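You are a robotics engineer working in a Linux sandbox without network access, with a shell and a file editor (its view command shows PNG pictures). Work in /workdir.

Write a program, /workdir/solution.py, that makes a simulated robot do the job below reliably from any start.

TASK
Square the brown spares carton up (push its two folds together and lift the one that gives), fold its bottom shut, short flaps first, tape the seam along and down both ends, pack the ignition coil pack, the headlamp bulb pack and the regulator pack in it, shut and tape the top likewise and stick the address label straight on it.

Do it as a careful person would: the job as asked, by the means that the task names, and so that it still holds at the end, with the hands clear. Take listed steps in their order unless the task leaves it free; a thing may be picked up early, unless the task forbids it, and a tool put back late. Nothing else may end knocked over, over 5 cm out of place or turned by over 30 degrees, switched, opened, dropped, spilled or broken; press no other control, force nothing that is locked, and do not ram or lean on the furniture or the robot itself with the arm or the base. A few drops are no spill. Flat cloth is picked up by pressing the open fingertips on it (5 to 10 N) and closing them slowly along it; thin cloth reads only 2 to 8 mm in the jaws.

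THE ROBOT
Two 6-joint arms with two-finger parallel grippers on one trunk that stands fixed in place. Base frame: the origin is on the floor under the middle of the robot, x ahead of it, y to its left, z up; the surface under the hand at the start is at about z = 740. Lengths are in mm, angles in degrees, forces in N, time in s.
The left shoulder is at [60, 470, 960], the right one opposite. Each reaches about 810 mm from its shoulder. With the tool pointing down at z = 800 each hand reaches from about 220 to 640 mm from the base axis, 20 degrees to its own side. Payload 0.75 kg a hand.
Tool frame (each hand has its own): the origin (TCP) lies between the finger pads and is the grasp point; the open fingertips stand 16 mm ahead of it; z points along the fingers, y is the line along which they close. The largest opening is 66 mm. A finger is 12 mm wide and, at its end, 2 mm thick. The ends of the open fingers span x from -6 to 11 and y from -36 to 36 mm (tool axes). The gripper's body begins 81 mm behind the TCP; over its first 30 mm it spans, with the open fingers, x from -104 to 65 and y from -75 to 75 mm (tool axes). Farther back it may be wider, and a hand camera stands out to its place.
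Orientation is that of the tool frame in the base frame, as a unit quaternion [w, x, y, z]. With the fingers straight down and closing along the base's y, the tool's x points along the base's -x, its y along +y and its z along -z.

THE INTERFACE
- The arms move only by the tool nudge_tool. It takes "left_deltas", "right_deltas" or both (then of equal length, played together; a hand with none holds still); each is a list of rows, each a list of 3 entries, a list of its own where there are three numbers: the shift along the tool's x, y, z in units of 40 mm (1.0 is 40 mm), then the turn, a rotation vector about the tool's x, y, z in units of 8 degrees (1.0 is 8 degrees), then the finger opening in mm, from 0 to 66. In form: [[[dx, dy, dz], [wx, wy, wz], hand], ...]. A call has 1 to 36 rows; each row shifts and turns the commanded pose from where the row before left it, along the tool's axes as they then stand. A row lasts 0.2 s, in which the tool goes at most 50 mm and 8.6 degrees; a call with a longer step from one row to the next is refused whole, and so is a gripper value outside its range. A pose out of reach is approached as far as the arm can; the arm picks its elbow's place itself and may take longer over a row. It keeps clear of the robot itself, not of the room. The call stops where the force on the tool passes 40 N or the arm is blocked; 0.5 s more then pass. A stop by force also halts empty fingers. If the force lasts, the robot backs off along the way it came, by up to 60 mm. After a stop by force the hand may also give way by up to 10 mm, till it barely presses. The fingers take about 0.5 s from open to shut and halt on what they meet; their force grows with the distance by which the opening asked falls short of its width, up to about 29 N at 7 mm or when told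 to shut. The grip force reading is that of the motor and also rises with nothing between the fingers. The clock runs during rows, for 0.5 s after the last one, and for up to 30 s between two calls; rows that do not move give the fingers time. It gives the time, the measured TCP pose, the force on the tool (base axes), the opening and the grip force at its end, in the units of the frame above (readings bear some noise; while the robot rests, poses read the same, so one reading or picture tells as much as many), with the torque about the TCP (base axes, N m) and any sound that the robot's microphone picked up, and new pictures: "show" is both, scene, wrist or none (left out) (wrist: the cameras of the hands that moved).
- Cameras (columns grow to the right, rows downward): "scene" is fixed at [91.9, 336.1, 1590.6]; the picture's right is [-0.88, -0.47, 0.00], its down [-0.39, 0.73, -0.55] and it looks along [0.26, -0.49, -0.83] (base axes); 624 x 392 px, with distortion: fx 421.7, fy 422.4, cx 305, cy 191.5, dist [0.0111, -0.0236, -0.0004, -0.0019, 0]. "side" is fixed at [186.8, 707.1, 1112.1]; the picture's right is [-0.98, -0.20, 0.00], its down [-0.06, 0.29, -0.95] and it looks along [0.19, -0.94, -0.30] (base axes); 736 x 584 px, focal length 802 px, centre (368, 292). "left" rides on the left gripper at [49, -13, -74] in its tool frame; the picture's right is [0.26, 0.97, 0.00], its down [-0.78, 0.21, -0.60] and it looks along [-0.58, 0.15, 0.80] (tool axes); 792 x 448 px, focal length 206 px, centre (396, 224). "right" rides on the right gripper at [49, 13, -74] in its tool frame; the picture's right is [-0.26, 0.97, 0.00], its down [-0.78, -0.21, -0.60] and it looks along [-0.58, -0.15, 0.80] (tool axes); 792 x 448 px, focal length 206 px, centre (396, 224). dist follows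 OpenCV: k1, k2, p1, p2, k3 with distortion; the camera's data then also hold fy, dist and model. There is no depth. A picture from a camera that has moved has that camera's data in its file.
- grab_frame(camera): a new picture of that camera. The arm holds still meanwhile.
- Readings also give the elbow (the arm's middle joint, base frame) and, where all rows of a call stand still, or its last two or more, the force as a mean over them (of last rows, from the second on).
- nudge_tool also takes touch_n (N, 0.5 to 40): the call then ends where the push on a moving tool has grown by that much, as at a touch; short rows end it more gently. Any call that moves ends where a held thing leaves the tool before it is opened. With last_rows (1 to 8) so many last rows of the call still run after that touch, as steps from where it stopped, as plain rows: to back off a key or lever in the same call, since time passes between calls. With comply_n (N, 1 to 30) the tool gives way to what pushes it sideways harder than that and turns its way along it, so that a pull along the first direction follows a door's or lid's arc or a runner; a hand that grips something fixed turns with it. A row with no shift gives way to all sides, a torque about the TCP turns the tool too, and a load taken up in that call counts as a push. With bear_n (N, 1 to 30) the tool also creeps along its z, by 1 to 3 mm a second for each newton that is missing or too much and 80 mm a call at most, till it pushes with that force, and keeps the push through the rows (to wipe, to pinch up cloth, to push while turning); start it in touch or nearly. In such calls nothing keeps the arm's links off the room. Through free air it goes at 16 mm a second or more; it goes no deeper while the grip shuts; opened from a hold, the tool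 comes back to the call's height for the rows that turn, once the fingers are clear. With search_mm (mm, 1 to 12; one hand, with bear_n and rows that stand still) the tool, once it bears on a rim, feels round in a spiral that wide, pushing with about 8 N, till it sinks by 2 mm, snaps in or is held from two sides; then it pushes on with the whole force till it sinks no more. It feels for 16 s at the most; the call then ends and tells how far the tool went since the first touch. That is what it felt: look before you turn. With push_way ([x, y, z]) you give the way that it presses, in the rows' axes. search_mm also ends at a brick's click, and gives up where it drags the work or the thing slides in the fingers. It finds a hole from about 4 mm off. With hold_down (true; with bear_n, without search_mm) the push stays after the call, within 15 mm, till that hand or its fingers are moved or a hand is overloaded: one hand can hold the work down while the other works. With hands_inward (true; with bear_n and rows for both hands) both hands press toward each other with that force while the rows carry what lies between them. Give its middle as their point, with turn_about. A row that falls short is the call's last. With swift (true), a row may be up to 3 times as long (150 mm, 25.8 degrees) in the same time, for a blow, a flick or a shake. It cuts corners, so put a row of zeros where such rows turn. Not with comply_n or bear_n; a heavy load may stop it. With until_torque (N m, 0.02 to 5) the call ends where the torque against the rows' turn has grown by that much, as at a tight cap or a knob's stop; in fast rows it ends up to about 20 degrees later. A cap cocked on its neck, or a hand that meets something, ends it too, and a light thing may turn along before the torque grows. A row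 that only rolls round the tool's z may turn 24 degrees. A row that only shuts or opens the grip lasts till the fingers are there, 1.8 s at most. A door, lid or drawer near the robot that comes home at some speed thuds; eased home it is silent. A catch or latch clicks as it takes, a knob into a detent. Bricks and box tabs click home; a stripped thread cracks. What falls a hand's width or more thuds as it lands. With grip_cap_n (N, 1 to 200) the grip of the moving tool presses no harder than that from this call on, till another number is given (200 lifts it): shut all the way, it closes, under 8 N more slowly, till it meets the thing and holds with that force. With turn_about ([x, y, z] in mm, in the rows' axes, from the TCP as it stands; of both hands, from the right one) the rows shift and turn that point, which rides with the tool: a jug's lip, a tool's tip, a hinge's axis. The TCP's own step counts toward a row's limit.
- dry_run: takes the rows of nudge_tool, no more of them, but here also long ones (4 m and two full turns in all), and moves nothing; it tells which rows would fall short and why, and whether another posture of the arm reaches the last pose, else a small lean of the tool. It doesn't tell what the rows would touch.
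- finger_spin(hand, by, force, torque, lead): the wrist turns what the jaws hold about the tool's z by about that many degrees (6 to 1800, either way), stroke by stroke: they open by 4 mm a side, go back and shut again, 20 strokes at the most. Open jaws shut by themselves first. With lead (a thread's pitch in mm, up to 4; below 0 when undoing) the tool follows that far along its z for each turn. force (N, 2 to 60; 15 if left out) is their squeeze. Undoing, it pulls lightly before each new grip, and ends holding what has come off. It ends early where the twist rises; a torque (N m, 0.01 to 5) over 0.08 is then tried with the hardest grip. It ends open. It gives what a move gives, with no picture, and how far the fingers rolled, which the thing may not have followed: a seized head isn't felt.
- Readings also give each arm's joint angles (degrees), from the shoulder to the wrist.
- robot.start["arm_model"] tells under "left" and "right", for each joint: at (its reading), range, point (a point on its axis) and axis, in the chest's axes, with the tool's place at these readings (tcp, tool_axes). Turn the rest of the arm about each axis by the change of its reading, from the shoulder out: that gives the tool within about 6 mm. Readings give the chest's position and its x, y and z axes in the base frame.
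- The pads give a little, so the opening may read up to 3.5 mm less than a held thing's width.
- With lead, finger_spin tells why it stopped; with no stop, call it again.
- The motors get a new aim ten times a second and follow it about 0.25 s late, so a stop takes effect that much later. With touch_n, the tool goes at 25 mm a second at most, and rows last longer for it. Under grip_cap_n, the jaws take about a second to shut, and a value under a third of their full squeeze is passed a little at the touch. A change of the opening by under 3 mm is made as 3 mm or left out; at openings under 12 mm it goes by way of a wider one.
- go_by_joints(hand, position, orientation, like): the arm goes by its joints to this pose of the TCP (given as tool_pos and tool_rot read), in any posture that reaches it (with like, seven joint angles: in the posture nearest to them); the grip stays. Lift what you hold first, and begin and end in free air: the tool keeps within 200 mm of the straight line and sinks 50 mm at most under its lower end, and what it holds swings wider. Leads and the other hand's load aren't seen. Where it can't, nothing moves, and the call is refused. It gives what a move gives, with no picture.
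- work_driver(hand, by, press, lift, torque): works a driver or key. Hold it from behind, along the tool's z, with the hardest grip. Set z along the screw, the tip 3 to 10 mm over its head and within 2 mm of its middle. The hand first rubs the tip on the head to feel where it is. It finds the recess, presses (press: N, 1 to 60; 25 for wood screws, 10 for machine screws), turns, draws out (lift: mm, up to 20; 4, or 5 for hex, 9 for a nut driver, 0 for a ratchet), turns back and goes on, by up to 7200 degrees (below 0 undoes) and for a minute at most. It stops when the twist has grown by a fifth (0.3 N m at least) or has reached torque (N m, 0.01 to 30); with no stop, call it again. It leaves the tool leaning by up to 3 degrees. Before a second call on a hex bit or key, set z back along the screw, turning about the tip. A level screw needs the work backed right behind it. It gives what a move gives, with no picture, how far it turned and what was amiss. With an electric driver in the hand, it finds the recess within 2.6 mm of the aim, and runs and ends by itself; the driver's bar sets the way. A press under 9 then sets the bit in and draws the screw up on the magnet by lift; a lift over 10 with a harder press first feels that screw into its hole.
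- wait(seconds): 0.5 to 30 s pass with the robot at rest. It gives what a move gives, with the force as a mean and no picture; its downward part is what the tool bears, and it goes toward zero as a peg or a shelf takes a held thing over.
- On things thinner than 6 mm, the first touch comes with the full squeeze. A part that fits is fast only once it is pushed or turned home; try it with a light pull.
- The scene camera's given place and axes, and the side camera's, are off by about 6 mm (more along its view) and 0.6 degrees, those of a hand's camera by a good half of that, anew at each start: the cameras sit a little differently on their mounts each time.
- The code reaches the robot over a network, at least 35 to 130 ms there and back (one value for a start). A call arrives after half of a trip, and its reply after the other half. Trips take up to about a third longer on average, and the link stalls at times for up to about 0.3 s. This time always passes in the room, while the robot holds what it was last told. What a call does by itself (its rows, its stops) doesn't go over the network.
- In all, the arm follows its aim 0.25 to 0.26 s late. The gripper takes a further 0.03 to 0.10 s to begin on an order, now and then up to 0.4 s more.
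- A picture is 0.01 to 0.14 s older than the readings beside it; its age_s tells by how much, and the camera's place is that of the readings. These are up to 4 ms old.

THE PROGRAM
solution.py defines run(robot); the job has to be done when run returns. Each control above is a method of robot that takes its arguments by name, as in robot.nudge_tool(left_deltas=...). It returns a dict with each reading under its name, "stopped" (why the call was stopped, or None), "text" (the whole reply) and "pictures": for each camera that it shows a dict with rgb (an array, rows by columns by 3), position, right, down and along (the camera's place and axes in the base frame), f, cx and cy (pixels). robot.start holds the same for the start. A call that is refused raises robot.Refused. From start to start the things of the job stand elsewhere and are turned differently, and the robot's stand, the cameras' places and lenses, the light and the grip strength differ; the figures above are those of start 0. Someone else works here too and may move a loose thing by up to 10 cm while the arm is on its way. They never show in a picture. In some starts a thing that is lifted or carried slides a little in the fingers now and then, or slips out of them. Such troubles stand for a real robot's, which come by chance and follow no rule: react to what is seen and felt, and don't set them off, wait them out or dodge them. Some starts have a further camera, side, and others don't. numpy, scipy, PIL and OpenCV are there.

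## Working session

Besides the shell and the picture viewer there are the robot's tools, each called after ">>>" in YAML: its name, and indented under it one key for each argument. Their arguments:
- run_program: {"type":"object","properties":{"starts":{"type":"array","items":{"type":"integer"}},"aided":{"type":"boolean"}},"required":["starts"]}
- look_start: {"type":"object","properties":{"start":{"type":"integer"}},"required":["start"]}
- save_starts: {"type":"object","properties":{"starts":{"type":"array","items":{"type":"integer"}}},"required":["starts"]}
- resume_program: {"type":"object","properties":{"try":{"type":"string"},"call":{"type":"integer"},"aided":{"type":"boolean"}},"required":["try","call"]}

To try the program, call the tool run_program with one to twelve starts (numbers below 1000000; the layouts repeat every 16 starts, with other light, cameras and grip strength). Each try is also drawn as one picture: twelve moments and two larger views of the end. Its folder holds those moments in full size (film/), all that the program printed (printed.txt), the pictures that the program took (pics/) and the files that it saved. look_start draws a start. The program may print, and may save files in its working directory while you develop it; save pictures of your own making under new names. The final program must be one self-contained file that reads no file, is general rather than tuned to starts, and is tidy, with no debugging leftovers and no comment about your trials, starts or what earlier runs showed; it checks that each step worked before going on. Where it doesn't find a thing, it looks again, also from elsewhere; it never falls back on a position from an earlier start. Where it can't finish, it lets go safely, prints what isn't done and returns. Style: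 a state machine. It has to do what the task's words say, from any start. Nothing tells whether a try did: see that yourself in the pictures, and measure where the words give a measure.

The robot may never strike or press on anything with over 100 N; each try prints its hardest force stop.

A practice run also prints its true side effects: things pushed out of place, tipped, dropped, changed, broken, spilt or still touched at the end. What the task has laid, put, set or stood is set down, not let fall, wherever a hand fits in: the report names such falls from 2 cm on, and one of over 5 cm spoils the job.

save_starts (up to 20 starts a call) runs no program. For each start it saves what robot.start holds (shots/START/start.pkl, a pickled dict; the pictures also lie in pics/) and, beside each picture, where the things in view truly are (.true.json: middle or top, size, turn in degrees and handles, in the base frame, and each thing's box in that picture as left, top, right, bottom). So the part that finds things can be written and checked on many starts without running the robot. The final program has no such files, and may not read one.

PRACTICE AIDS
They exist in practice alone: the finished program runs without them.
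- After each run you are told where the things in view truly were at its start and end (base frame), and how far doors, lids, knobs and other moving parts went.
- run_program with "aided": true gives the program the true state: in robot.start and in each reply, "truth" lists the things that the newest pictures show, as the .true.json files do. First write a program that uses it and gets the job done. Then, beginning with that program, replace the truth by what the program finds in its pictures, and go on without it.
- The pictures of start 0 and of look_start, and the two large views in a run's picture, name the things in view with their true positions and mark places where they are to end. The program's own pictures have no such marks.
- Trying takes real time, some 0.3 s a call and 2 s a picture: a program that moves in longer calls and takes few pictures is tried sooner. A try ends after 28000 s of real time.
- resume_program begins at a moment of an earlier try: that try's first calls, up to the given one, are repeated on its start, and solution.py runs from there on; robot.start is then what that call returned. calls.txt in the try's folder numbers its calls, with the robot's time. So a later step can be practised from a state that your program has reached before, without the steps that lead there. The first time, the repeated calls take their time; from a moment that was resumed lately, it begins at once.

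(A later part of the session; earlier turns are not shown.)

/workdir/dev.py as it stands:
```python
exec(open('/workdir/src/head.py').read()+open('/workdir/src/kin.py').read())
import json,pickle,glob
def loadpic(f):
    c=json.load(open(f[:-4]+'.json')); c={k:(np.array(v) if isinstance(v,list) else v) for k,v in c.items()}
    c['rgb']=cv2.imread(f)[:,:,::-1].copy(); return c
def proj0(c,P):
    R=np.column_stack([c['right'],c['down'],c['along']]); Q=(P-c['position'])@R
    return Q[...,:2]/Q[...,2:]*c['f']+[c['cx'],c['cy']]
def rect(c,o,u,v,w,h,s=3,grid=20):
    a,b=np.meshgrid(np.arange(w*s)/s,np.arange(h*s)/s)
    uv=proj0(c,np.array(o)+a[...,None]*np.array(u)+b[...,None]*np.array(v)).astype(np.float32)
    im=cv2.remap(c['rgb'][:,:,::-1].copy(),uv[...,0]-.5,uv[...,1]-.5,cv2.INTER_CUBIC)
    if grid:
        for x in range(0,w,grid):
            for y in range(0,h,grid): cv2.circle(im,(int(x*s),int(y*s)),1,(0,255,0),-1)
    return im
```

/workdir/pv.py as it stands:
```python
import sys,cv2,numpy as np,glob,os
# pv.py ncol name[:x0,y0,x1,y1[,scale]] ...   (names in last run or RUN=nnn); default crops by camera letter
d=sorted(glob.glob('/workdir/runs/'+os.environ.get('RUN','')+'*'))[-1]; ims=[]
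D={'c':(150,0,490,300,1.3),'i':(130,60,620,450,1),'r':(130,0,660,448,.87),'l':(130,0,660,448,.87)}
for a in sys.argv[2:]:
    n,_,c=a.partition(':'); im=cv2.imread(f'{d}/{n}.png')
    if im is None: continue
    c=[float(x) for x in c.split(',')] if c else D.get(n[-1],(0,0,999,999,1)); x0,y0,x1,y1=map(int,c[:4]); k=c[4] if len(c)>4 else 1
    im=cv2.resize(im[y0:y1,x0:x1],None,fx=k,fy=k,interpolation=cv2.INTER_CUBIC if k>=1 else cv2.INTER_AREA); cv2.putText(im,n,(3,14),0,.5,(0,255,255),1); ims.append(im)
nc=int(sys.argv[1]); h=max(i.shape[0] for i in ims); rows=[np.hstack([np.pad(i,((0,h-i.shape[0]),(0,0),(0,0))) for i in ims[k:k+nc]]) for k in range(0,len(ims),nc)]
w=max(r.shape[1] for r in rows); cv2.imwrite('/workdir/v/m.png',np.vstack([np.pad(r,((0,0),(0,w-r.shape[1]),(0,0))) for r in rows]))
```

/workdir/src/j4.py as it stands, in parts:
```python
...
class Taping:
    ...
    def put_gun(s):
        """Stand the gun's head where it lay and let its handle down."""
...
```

>>> resume_program:
  try: "094_start10"
  call: 419
  aided: true

```text
start 10: the program ran to its end; ended at 723 s after 97 calls; force stops 0; side effects: pk gun is still touched; picture: runs/096_start10/film.png
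truly, at the start (base frame, mm): brown spares carton middle [472.0, -208.0, 742.0], turned -94.0 degrees; ignition coil pack middle [372.0, 110.0, 770.0], turned -75.0 degrees; brown spares carton inside top [428.0, -205.0, 818.0], turned -94.0 degrees; headlamp bulb pack middle [356.0, -6.0, 771.0], turned -75.0 degrees; regulator pack middle [443.0, 17.0, 767.0], turned -75.0 degrees; address label middle [567.0, 110.0, 815.0], turned -80.0 degrees; brown spares carton back bottom flap middle [374.0, -352.0, 751.0], turned to 0.0 degrees (shut 90.0, open 0.0); small goods board middle [389.0, 44.0, 744.0], turned -75.0 degrees; brown spares carton front bottom flap middle [384.0, -202.0, 742.0], turned to 0.0 degrees (shut 90.0, open 0.0); brown spares carton back wall middle [463.0, -358.0, 751.0], turned to 178.0 degrees (shut 90.0, open 0.0); brown spares carton left bottom flap middle [390.0, -168.0, 748.0], turned to 0.0 degrees (shut 90.0, open 0.0); brown spares carton left wall middle [475.0, -173.0, 748.0], turned to 2.0 degrees (shut 90.0, open 0.0); brown spares carton back top flap middle [551.0, -364.0, 751.0], turned to 0.0 degrees (shut 90.0, open 0.0); brown spares carton front top flap middle [561.0, -214.0, 742.0], turned to 0.0 degrees (shut 90.0, open 0.0); brown spares carton left top flap middle [559.0, -179.0, 748.0], turned to 0.0 degrees (shut 90.0, open 0.0); label feeder middle [593.0, 115.0, 777.0], turned -80.0 degrees
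truly, at the end (base frame, mm): brown spares carton middle [328.0, -264.0, 792.0], turned 132.0 degrees; regulator pack middle [397.0, -196.0, 808.0], turned -135.0 degrees; address label middle [567.0, 110.0, 815.0], turned -80.0 degrees; red tape gun middle [301.0, -79.0, 1022.0], turned -95.0 degrees; brown spares carton right top flap middle [334.0, -154.0, 835.0], turned to 96.2 degrees (shut 90.0, open 0.0); brown spares carton back top flap middle [409.0, -181.0, 843.0], turned to 90.5 degrees (shut 90.0, open 0.0); brown spares carton right wall middle [307.0, -127.0, 792.0], turned to 87.4 degrees (shut 90.0, open 0.0); brown spares carton front top flap middle [356.0, -238.0, 843.0], turned to 90.5 degrees (shut 90.0, open 0.0); brown spares carton back wall middle [437.0, -156.0, 792.0], turned to 92.6 degrees (shut 90.0, open 0.0); brown spares carton left top flap middle [431.0, -265.0, 834.0], turned to 97.0 degrees (shut 90.0, open 0.0); small goods board middle [389.0, 54.0, 744.0], turned -79.0 degrees; brown spares carton back bottom flap middle [409.0, -181.0, 742.0], turned to 90.0 degrees (shut 90.0, open 0.0); brown spares carton left wall middle [458.0, -292.0, 792.0], turned to 87.4 degrees (shut 90.0, open 0.0); brown spares carton left bottom flap middle [431.0, -265.0, 745.0], turned to 89.7 degrees (shut 90.0, open 0.0); label feeder middle [593.0, 115.0, 777.0], turned -80.0 degrees
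truly, parts that move: brown spares carton back bottom flap turns from 90 (shut) to 0 (open) degrees: 0 at the start, 0 to 90 on the way, 90 at the end; brown spares carton front bottom flap turns from 90 (shut) to 0 (open) degrees: 0 at the start, 0 to 90.1 on the way, 90.1 at the end; brown spares carton back wall turns from 90 (shut) to 0 (open) degrees: 178 at the start, 92.5 to 178 on the way, 92.6 at the end; brown spares carton left bottom flap turns from 90 (shut) to 0 (open) degrees: 0 at the start, 0 to 89.8 on the way, 89.7 at the end; brown spares carton left wall turns from 90 (shut) to 0 (open) degrees: 2 at the start, 2 to 87.5 on the way, 87.4 at the end; brown spares carton back top flap turns from 90 (shut) to 0 (open) degrees: 0 at the start, 0 to 90.5 on the way, 90.5 at the end; brown spares carton front top flap turns from 90 (shut) to 0 (open) degrees: 0 at the start, -0.4 to 90.5 on the way, 90.5 at the end; brown spares carton left top flap turns from 90 (shut) to 0 (open) degrees: 0 at the start, 0 to 97.9 on the way, 97 at the end
```

```bash
cd /workdir; cut -c1-200 runs/096_*/log.txt | sed 's/ B [-0-9/]* T/ T/; s/hz 1.00 th 8.//' | head -70; python3 pv.py 3 t1i t2i t5i t2c t5c endc:150,0,490,300,1.3
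```

```text
resumed (np.float64(0.20000000000000284), '/workdir/runs/094_start10/job.pkl')
== long_flaps call 419 t=603 real=0
   found 423 [378.2, -207.5, -48.6, 91.6, 1.0, 2.0, 91.0, 94.4] [0.9 1.2] 0.66
   T  c 375 -204 792 l 131/-0  T 0/0/97/96 | l e 2 3 -10 f -1 1 2 g66 r e 0 -2 2 f -1 0 -2 g66
   T lo c 375 -204 792 l 131/-0  T 19/14/97/96 | l e -1 3 -5 f -2 -11 -3 g65 r e 1 2 0 f 2 0 2 g66
   T lo c 375 -204 792 l 131/0  T 29/21/97/96 | l e 5 4 -5 f -3 -10 -4 g65 r e 0 1 0 f 4 2 -2 g66
   T lo c 375 -204 792 l 131/-0  T 40/38/97/96 | l e 4 3 -4 f -4 -8 -7 g65 r e 1 2 -1 f 2 0 0 g66
   T lo c 375 -204 792 l 131/-0  T 59/85/97/96 | l e -17 -3 -19 f 0 -3 -2 g66 r e 0 1 -1 f 0 -1 -1 g66
   T lo c 375 -204 792 l 131/-0  T 90/90/97/96 | l e -2 0 -1 f 1 -1 -7 g66 r e -1 0 -1 f 2 1 -4 g66
   found 445 [377.4, -205.0, -48.8, 94.6, 47.0, 47.4, 94.0, 92.1] [0.9 1.1] 0.69
   T  c 375 -204 792 l 131/-0  T 46/48/97/96 | l e 3 1 -13 f -3 3 5 g66 r e -2 1 1 f 2 -1 -2 g66
== take_gun call 442 t=620 real=40
   found 449 [523.6, -557.2, 12.1] [1.2 1.2] 0.75
   T  c 375 -204 792 l 131/-0  T 46/48/97/96 | l e 4 1 -8 f -2 2 4 g66 r e -2 3 -5 f -1 -2 2 g50
   T  c 375 -204 792 l 131/-0  T 46/48/97/96 | l e 4 1 -6 f -2 2 2 g66 r e 3 2 -2 f -3 -1 4 g22
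   T g1 c 375 -204 792 l 131/-0  ro 470 -40 -50 gt 0 1 1 T 46/48/97/96 | l e 4 1 -4 f -2 2 2 g66 r e -1 1 -4 f -1 0 4 g22
   T g2 c 375 -204 792 l 131/-0  ro 476 -38 -20 gt 0 0 0 T 46/48/97/96 | l e 4 1 -4 f -2 1 2 g66 r e 2 -2 -1 f 0 0 0 g22
== aim_gun call 460 t=644 real=66
   held 463 [60.9  0.5 -0.   3.5 -1.   3.9] [0.3 0.3 0.2 1.1 0.9 1.1] 0.64
   T g3 c 375 -204 792 l 131/-0  ro 178 7 -16 gt 0 1 0 T 46/48/97/96 | l e -2 0 -11 f -1 1 2 g66 r e 1 2 -2 f -2 -1 2 g22
   held 468 [60.3  0.  -0.2  2.4 -1.4  4.3] [0.3 0.3 0.2 1.1 0.9 1.1] 0.61
   found 471 [379.8, -211.4, -48.6, 94.7, 47.1, 48.0, 92.7, 91.6] [0.9 0.9] 0.75
   T  c 375 -204 792 l 131/-0  ro 178 5 -17 gt 0 2 0 T 46/48/97/96 | l e -2 0 -11 f -1 1 2 g66 r e 1 2 -2 f -2 -1 2 g22
== hold_flaps call 464 t=653 real=90
   T h0 c 375 -204 792 l 131/-0  ro 178 3 -18 gt 0 1 1 T 90/90/97/96 | l e -1 4 -2 f 5 -10 -22 g33 r e 0 3 -3 f -3 -2 3 g22
== tape call 474 t=662 real=101
   T  c 375 -204 792 l 131/-0  ro 139 1 -49 gt 0 1 1 T 90/90/97/96 | l e -1 5 -2 f 4 -9 -22 g33 r e 0 0 -1 f 0 0 1 g22
   >> 480 heard: rip
   T t0 c 375 -204 792 l 131/-0  ro 126 -2 -52 gt 0 1 6 T 90/90/97/96 | l e -2 4 -2 f 4 -9 -22 g33 r e -3 0 -1 f -3 7 1 g22
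   >> 483 heard: snap, rip
   T  c 375 -204 792 l 131/-0  ro 124 -4 -2 gt 0 1 6 T 90/90/97/96 | l e -2 4 -2 f 4 -9 -22 g33 r e -3 -1 -1 f -2 8 1 g23
   >> 485 heard: rip
   T t1 c 375 -204 792 l 131/-0  ro 114 -8 17 gt 0 0 1 T 90/90/97/96 | l e -1 4 -2 f 5 -9 -22 g33 r e 0 -6 -2 f -1 4 -7 g22
   >> 488 heard: rip, rip, rip
   T t2 c 375 -204 792 l 131/-0  ro -8 -3 19 gt 0 0 5 T 90/90/98/96 | l e -1 4 -2 f 5 -9 -22 g33 r e 3 -3 0 f -1 4 -11 g22
== tape_on call 488 t=679 real=140
   T  c 375 -204 792 l 131/-0  ro -8 -3 19 gt 0 0 5 T 90/90/98/96 | l e 2 1 -1 f -1 1 1 g0 r e 2 -3 0 f -1 4 -11 g22
   T t3 c 375 -204 792 l 131/-0  ro -10 -5 19 gt 0 0 5 T 90/90/98/96 | l e 0 1 -3 f 1 -3 -19 g0 r e 2 -2 0 f -1 4 -11 g22
   >> 496 heard: rip, rip, rip
   T  c 375 -204 792 l 131/-0  ro -104 -3 17 gt 0 0 5 T 90/90/98/96 | l e -1 1 -3 f 1 -3 -19 g0 r e 0 -2 -1 f 0 3 -11 g22
   >> 498 heard: rip
   T t4 c 375 -204 792 l 131/-0  ro -131 -8 -4 gt 0 -1 -1 T 90/90/98/96 | l e -1 1 -3 f 1 -3 -19 g0 r e -14 4 4 f 9 -6 -10 g22
   T t5 c 383 -210 792 l 132/-0  ro -131 -7 -7 gt 0 -1 7 T 90/90/98/96 | l e -1 1 -4 f 1 -3 -19 g0 r e -21 6 20 f 15 -5 -25 g23
== cut call 502 t=706 real=197
   T  c 383 -210 792 l 132/-0  ro -186 -10 21 gt 0 -1 -1 T 90/90/97/96 | l e -1 1 -3 f 1 -3 -19 g0 r e -1 0 -9 f -1 1 1 g22
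   T  c 383 -210 792 l 132/-0  ro -198 -14 49 gt 0 -2 -1 T 90/90/97/96 | l e -1 0 -3 f 1 -2 -18 g0 r e -2 0 -5 f 0 2 -1 g22
   >> 510 heard: snap
   T  c 383 -210 792 l 132/-0  ro -211 -11 74 gt 0 -1 -1 T 90/90/97/96 | l e -1 0 -3 f 1 -1 -18 g0 r e -3 0 -6 f 1 2 -1 g22
== put_gun call 512 t=717 real=220
  STOP 514 stopped in row 12 (right hand): the arm was blocked (hand on the other arm); the commanded pose is now the measured one
    A.play({h:A.over(h,p+Z*60,R,rim.c[2]+35)}); s.find_gun_in_hand(); s.tell('p0',('scene','right'))
  File "solution.py", line 398, in play
    s.send(**rows)
  File "solution.py", line 384, in send
    s.reset(); raise Trouble(why)
<run_path>.Trouble: stopped in row 12 (right hand): the arm was blocked (hand on the other arm); the commanded pose is now the measured one
   T end c 383 -210 792 l 132/-0  ro -175 39 37 gt 0 2 0 T 90/90/97/96 | l e 0 0 0 f 1 -1 -1 g66 r e 0 0 0 f 0 1 -7 g22
== end call 516 t=722 real=229
```

View /workdir/v/m.png

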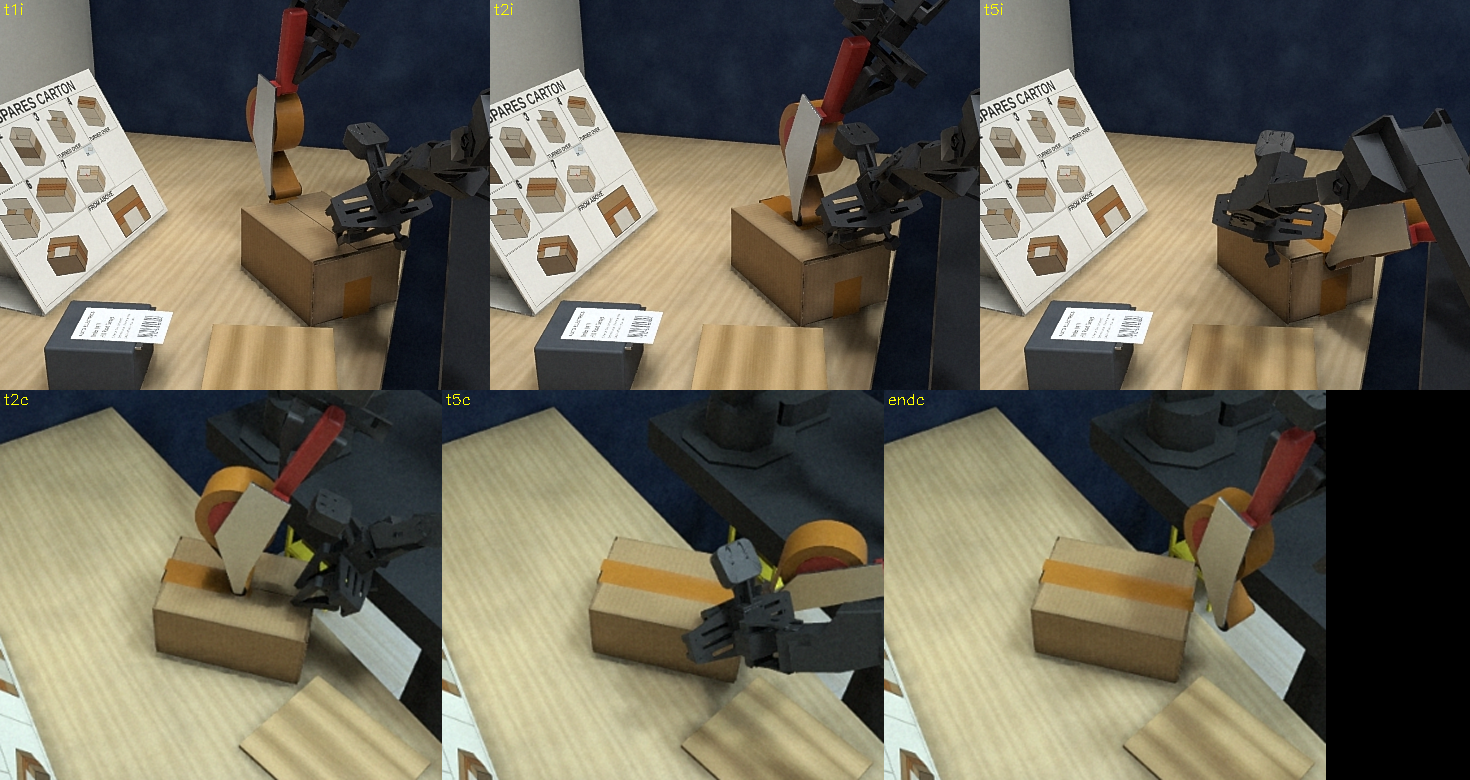

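```bash
cd /workdir
ls runs/077_start10/*.png runs/078_start10/*.png | tr '\n' ' '; cut -c1-170 runs/076_*/log.txt runs/077_*/log.txt | sed 's/ T [-0-9/]* |/ |/; s/hz -1.00 th 8.//' | grep -E 'heard|ro '| head -40; python3 pv.py 2 t4i:390,240,580,400,3.4 t5i:390,240,580,400,3.4
```

```text
runs/077_start10/film.png runs/077_start10/u-24c.png runs/077_start10/u-24i.png runs/077_start10/u-34c.png runs/077_start10/u-34i.png runs/077_start10/u-48c.png runs/077_start10/u-48i.png runs/077_start10/u-62c.png runs/077_start10/u-62i.png runs/077_start10/u0c.png runs/077_start10/u0i.png runs/077_start10/u1c.png runs/077_start10/u1i.png runs/078_start10/c0c.png runs/078_start10/c0i.png runs/078_start10/c1c.png runs/078_start10/c1i.png runs/078_start10/c2c.png runs/078_start10/c2i.png runs/078_start10/c3c.png runs/078_start10/c3i.png runs/078_start10/c4c.png runs/078_start10/c4i.png runs/078_start10/c5c.png runs/078_start10/c5i.png runs/078_start10/film.png    T h0 c 332 -203 866 l -46/-0  ro 175 5 -16 gt 0 2 1 B 90/90/95/96 | l e -1 2 -1 f 3 -7 -19 g35 r e -2 3 -1 f 0 -1 1 g22
   T  c 332 -203 866 l -46/-0  ro 137 3 -50 gt 0 1 1 B 90/90/95/96 | l e -1 1 -2 f 3 -7 -19 g35 r e 0 1 -1 f -1 -1 1 g22
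   T t0 c 332 -203 866 l -46/0  ro 125 -3 -53 gt 0 1 6 B 90/90/95/96 | l e -1 1 -2 f 3 -7 -19 g35 r e -3 0 -1 f -4 7 1 g23
   >> 147 heard: rip
   T  c 330 -204 867 l -46/1  ro 124 -3 -3 gt 0 0 6 B 90/90/95/96 | l e -4 1 -2 f 4 -8 -20 g35 r e -4 -1 -2 f -3 7 1 g23
   >> 149 heard: rip
   T t1 c 331 -204 866 l -46/-0  ro 110 1 19 gt 0 1 1 B 90/90/95/96 | l e -2 0 -2 f 3 -5 -19 g35 r e -1 -3 1 f 0 3 -9 g22
   >> 152 heard: rip, rip, rip
   T t2 c 331 -204 866 l -46/-0  ro -18 3 20 gt 0 1 2 B 90/90/95/96 | l e -2 0 -2 f 2 -5 -19 g35 r e 2 -3 1 f -2 4 -13 g22
   T  c 332 -203 866 l -45/-0  ro -19 3 20 gt 0 1 2 B 90/90/95/96 | l e 0 -1 0 f 0 0 -1 g0 r e 2 -2 2 f -2 4 -13 g22
   T t3 c 332 -203 866 l -45/-0  ro -19 2 20 gt 0 1 2 B 90/90/95/96 | l e -1 1 -3 f 2 -4 -18 g0 r e 2 -2 2 f -1 4 -13 g22
   >> 160 heard: rip, rip
   T  c 332 -203 866 l -45/-0  ro -98 1 18 gt 0 1 5 B 90/90/95/96 | l e -1 1 -3 f 1 -3 -18 g0 r e 2 -2 -1 f -1 4 -12 g22
   >> 162 heard: rip, rip
   T t4 c 333 -203 866 l -45/-0  ro -132 -5 0 gt 0 0 -5 B 90/90/95/96 | l e -1 0 -3 f 1 -2 -18 g0 r e -6 -2 5 f 9 -3 -11 g22
   T t5 c 360 -216 866 l -41/-0  ro -130 -16 -5 gt 0 -3 7 B 90/90/95/96 | l e -1 0 -4 f 1 -2 -17 g0 r e -7 1 27 f 13 -4 -29 g23
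   >> 155 heard: rip, rip, rip
   T  c 332 -203 866 l -46/-0  ro -110 2 19 gt 0 1 3 B 90/90/95/96 | l e -2 0 -3 f 1 -1 -18 g0 r e 2 -2 1 f -1 3 -12 g22
   T u0 c 332 -203 866 l -46/-0  ro -134 -1 0 gt 0 1 1 B 90/90/95/96 | l e -2 0 -3 f 1 -1 -18 g0 r e 1 -2 -3 f 0 2 -3 g22
   T  c 332 -203 866 l -46/-0  ro -136 -2 -19 gt 0 1 0 B 90/90/95/96 | l e -2 0 -3 f 1 -1 -17 g0 r e 0 -1 -5 f 0 2 -1 g22
   >> 162 heard: rip
   T u1 c 332 -203 866 l -46/-0  ro -135 -3 -23 gt 0 1 -4 B 90/90/95/96 | l e -2 0 -3 f 1 -1 -17 g0 r e -6 0 -6 f 6 -3 -2 g22
   >> 165 heard: rip
   T u-24 c 332 -203 866 l -45/-0  ro -135 -3 -37 gt 0 1 -5 B 90/90/95/96 | l e -3 0 -3 f 1 -1 -17 g0 r e -3 -3 -5 f 4 -1 -4 g22
   T u-34 c 332 -203 866 l -45/-0  ro -135 -3 -47 gt 0 2 -5 B 90/90/95/96 | l e -3 0 -3 f 1 0 -17 g0 r e -2 -4 -3 f 4 -1 -4 g22
   T u-48 c 332 -203 866 l -45/-0  ro -135 -1 -62 gt 0 2 -5 B 90/90/95/96 | l e -3 0 -3 f 1 0 -17 g0 r e -1 -3 -4 f 3 -1 -4 g22
   T u-62 c 332 -203 866 l -45/-0  ro -135 -2 -75 gt 0 2 -5 B 90/90/95/96 | l e -3 0 -3 f 1 -1 -18 g0 r e -1 -3 -3 f 3 -1 -4 g22
```

View /workdir/v/m.png

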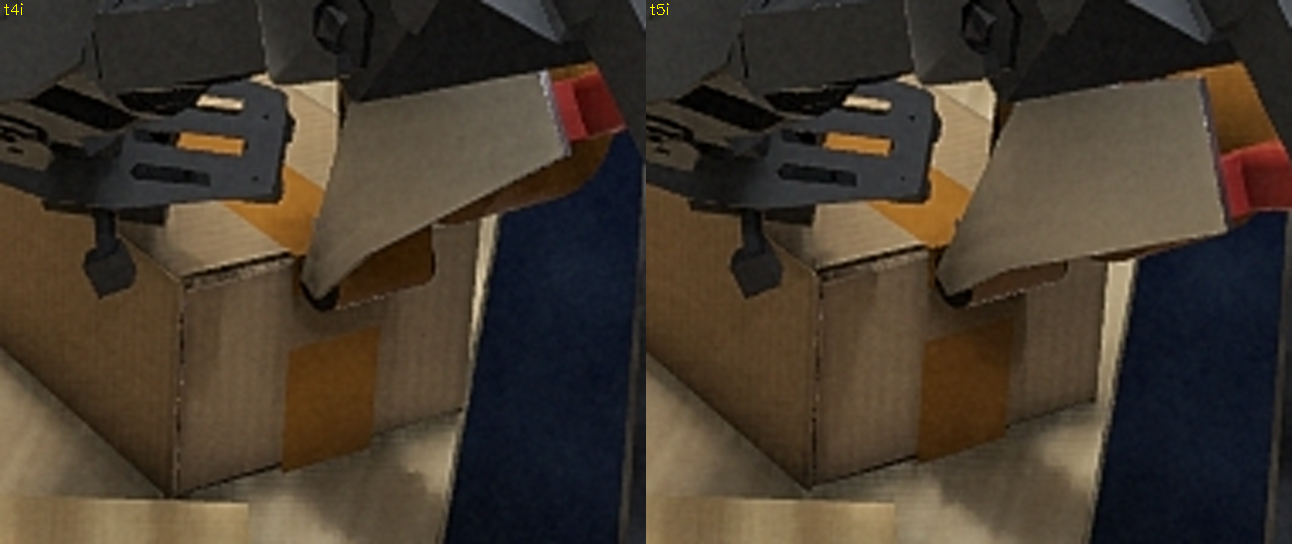

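```bash
cd /workdir && ls && wc -l src/*.py && cat mk.sh
```

```text
__pycache__
b.sh
cal.pkl
cal.py
ch.py
chk.py
crop.py
d1.py
d2.py
dev.py
ed.py
exp
f1.py
fitK.py
fitf.py
fitf2.py
fitk.py
fix0.pkl
fix10.pkl
fix5.pkl
hull.py
hull2.py
k1.py
k2.py
k3.py
k4.py
k5.py
k6.py
last.sh
lay.pkl
lay.py
lay2.py
mk.sh
mock.py
mont.py
o1.py
o10.py
o11.py
o12.py
o13.py
o14.py
o2.py
o3.py
o4.py
o5.py
o6.py
o7.py
o8.py
o9.py
ov.py
pdev.py
pics
pj.py
pv.py
runs
shots
solution.py
src
start0
t1.py
t10.py
t11.py
t12.py
t2.py
t3.py
t4.py
t5.py
t6.py
t7.py
t8.py
t9.py
tools_show.py
top.py
two.py
up.py
v
  123 src/arms.py
  133 src/arms0.py
   36 src/base0.py
   67 src/dev.py
    3 src/devlog.py
   23 src/head.py
   60 src/j1.py
  101 src/j2.py
   93 src/j3.py
   78 src/j4.py
   48 src/j5.py
   80 src/j6.py
   10 src/j9.py
   38 src/kin.py
  248 src/see.py
 1141 total
#!/bin/bash
# mk.sh "until states" "patch code"
cd /workdir; cat src/{head,devlog,kin,see,arms}.py src/j?.py exp/tr.py src/dev.py > solution.py
printf 'UNTIL="%s".split()\nPATCH="""%s"""\n' "$1" "$2" >> solution.py; python3 -m py_compile solution.py
```

```bash
cd /workdir && cat src/j4.py
```

```text
GUN_GRIP=V(-80,-26.4,1); GUN_WEIGHT=5.5
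def gun_grasp(x):
    """The pose in which the right hand takes the lying gun by the front of its handle."""
    p=V(x[0],x[1],TABLE+29)+rz(np.radians(x[2]))@GUN_GRIP
    poses=[tip(p,tilted(heading(x[2]+d),15,0)) for d in(0,4,-4,8,-8,12,-12)]
    return max(poses,key=lambda w:min(4,slack('right',[w]+gun_lift(*w,x[2]))))
def gun_lift(p,R,yaw):
    """The gun turns in the fingertips, its head on the table, until its handle bears on the hand."""
    u=heading(yaw); return [(p+190*(u*(1-np.cos(t))+Z*np.sin(t)),R) for t in np.radians(np.linspace(0,56,15))]
def gun_in_hand(x):
    """The gun's place and axes in the tool frame, from its three turns and three shifts in the fingers."""
    G=tilted(X,x[0],0).T@rv((x[1],0,x[2])); return Z*16-G@(GUN_GRIP+x[3:6]),G
def gun_at(rim,held,along,up,lean,push=O):
    """Waypoint that puts the roller's middle over the seam, the handle leaning toward the near end; the gun gives under a push."""
    at,G=gun_in_hand(held); l=np.radians(lean); a=rim.along*np.sin(l)-Z*np.cos(l); b=rim.along*np.cos(l)+Z*np.sin(l)
    roller=at+G@ROLLER; R=np.column_stack([a,b,np.cross(a,b)])@G.T
    return rim.at(along,0,up)-R@roller+b*(push@b)*2.3,R,None,np.r_[push,np.cross(R@roller/1000,push)]
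class Taping:
    """Working the tape gun."""
    def take_gun(s):
        A=s.arms; h='right'; x=s.places['gun']; p,R=gun_grasp(x); high=HEIGHT[s.end]+130
        A.play({h:A.over(h,p+Z*130,R,high,50)})
        s.places['gun']=seen=s.locate('tape gun',THINGS['gun'],[x],(8,8,5),('scene',h),V(*x[:2],TABLE),high); s.tell()
        if norm(seen[:2]-x[:2])>25: return 'take_gun'
        p,R=gun_grasp(seen); A.path(h,[(p-R[:,2]*60,R,50)]); A.path(h,[(p-R[:,2]*25,)]); A.path(h,[(p,)],12); A.grip(h,0,10); s.tell()
        if not 14<A.opening(h)<26: raise Trouble('the handle is not in the fingers')
        s.gun_rest=gun_lift(*A.pose(h),seen[2]); A.carry(h,3); A.play({h:s.gun_rest},()); s.tell('g1',('scene',h))
        s.held=V(62,0,0,0,0,3); A.carry(h,GUN_WEIGHT,GUN.placed(*gun_in_hand(s.held)).corners()); A.shift(h,Z*25,15); A.grip(h,0,200); s.tell('g2',('scene',h))
        return 'aim_gun'
    def find_gun_in_hand(s):
        A=s.arms; p,R=A.pose('right'); view=s.view('right')
        def make(x): at,G=gun_in_hand(x); return GUN.placed(p+R@at,R@G)
        s.held,_,share=max((fit([view],make,s.held+V(turn,0,0,slid,0,0),(6,3,3,10,1.5,6),(10,7,4,3)) for turn,slid in((0,0),(-7,0),(7,0),(0,-12),(0,12))),key=lambda f:f[2])
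        print('   held',s.robot.n,np.round(s.held,1),np.round(_,1),round(share,2))
        if share<.35: raise Trouble('the tape gun is not in the hand')
    def aim_gun(s):
        """Bring the gun beside the far end of the carton, and see how it sits in the fingers."""
        A=s.arms; rim=Rim(s.places['box'],s.end); s.find_gun_in_hand()
        A.play({'right':A.over('right',*gun_at(rim,s.held,185,-20,0)[:2],815),'left':A.over('left',*rim.on_both(46,0,60)[:2],rim.c[2]+80,66)}); s.tell('g3',('scene','right','side'))
        s.find_gun_in_hand(); s.find_box(4); s.tell(); return 'hold_flaps'
    def hold_flaps(s):
        A=s.arms; rim=Rim(s.places['box'],s.end)
        A.path('left',[rim.on_both(46,0,14)]); A.path('left',[rim.on_both(a,np.interp(a,(46,60,90),(0,10,18))) for a in np.linspace(46,90,12)],free=()); s.tell('h0',('scene','side'))
        s.places['box'][4:8]=90; return 'tape'
    def tape(s):
        A=s.arms; h='right'; rim=Rim(s.places['box'],s.end); t=-rim.along; G=lambda *w:gun_at(rim,s.held,*w)
        A.path(h,[G(165,-55,0)]); A.path(h,[G(138,-55,-3)]); s.tell()
        A.path(h,[G(126,-55,-3),G(126,-55,-3,t*6)],4,free=()); s.tell('t0',('scene','side'))
        A.path(h,[G(126,-4,-3,t*6)],7,free=()); s.tell()
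        A.path(h,[G(124,10,0,t*3),G(120,21,3,O),G(108,21,8,O),G(106,16,8,-Z*8)],4,3,free=()); s.tell('t1',('scene','side'))
        A.path(h,[G(-25,16,18,-Z*8)],8,free=()); s.tell('t2',('scene','side'))
        return 'tape_on'
    def tape_on(s):
        A=s.arms; h='right'; rim=Rim(s.places['box'],s.end); t=-rim.along; G=lambda *w:gun_at(rim,s.held,*w); p,R=A.goal['left']
        A.path('left',[(p,R,None,O),(p-R[:,2]*50+Z*10,),(p-R[:,2]*50+Z*10+rim.across*60,R,0),rim.beside_seam(30)],20); s.tell()
        A.path('left',[rim.beside_seam(0),rim.beside_seam(0,18)],6,free=()); s.tell('t3',('scene','side'))
        A.path(h,[G(-116,16,28,-Z*6)],8,free=()); s.tell()
        A.path(h,[G(-124,20,33,O),G(-138,14,45,O),G(-138,0,55,O),G(-136,-14,55,O),G(-126,-14,55,O),G(-126,-14,55,-t*4)],4,3,free=()); s.tell('t4',('scene','side'))
        A.path(h,[G(-126,-55,55,-t*4-Z*2)],5,free=()); s.tell('t5',('scene','side')); return 'cut'
    def cut(s):
        """Draw the gun away until the tape parts, then take the left hand off."""
        A=s.arms; rim=Rim(s.places['box'],s.end); G=lambda *w:gun_at(rim,s.held,*w)
        A.path('right',[G(-145,-53,50,O)],5,3,free=())
        for far in(0,25,50):
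            A.path('right',[G(-175-far/2,30+far,32,O)],10,3,free=()); s.tell()
            if 'snap' in A.now['text']: break
        else: raise Trouble('the tape does not part')
        A.path('left',[rim.beside_seam(0),rim.beside_seam(40)],10,free=()); return 'put_gun'
    def put_gun(s):
        """Stand the gun's head where it lay and let its handle down."""
        A=s.arms; h='right'; rim=Rim(s.places['box'],s.end); p,R=s.gun_rest[-1]
        A.play({'left':A.over('left',*vantage('left',rim.c,450),rim.c[2]+30,66)})
        A.play({h:A.over(h,p+Z*60,R,rim.c[2]+35)}); s.find_gun_in_hand(); s.tell('p0',('scene','right'))
        A.path(h,[(p+Z*15,R)]); A.path(h,[(p,R)],5,free=()); s.tell('p1',('scene','right'))
        A.carry(h,2); A.grip(h,0,10); A.play({h:[(p,R,None,np.r_[-Z*2,O]) for p,R in s.gun_rest[::-1]]},()); s.tell('p2',('scene','right'))
        A.carry(h); A.grip(h,50,200); p,R=A.goal[h]; A.path(h,[(p,R,None,O),(p-R[:,2]*60,),(p+Z*130,)],20); s.tell('p3',('scene','right'))
        return 'swing' if s.end=='bottom' else 'take_label'
```

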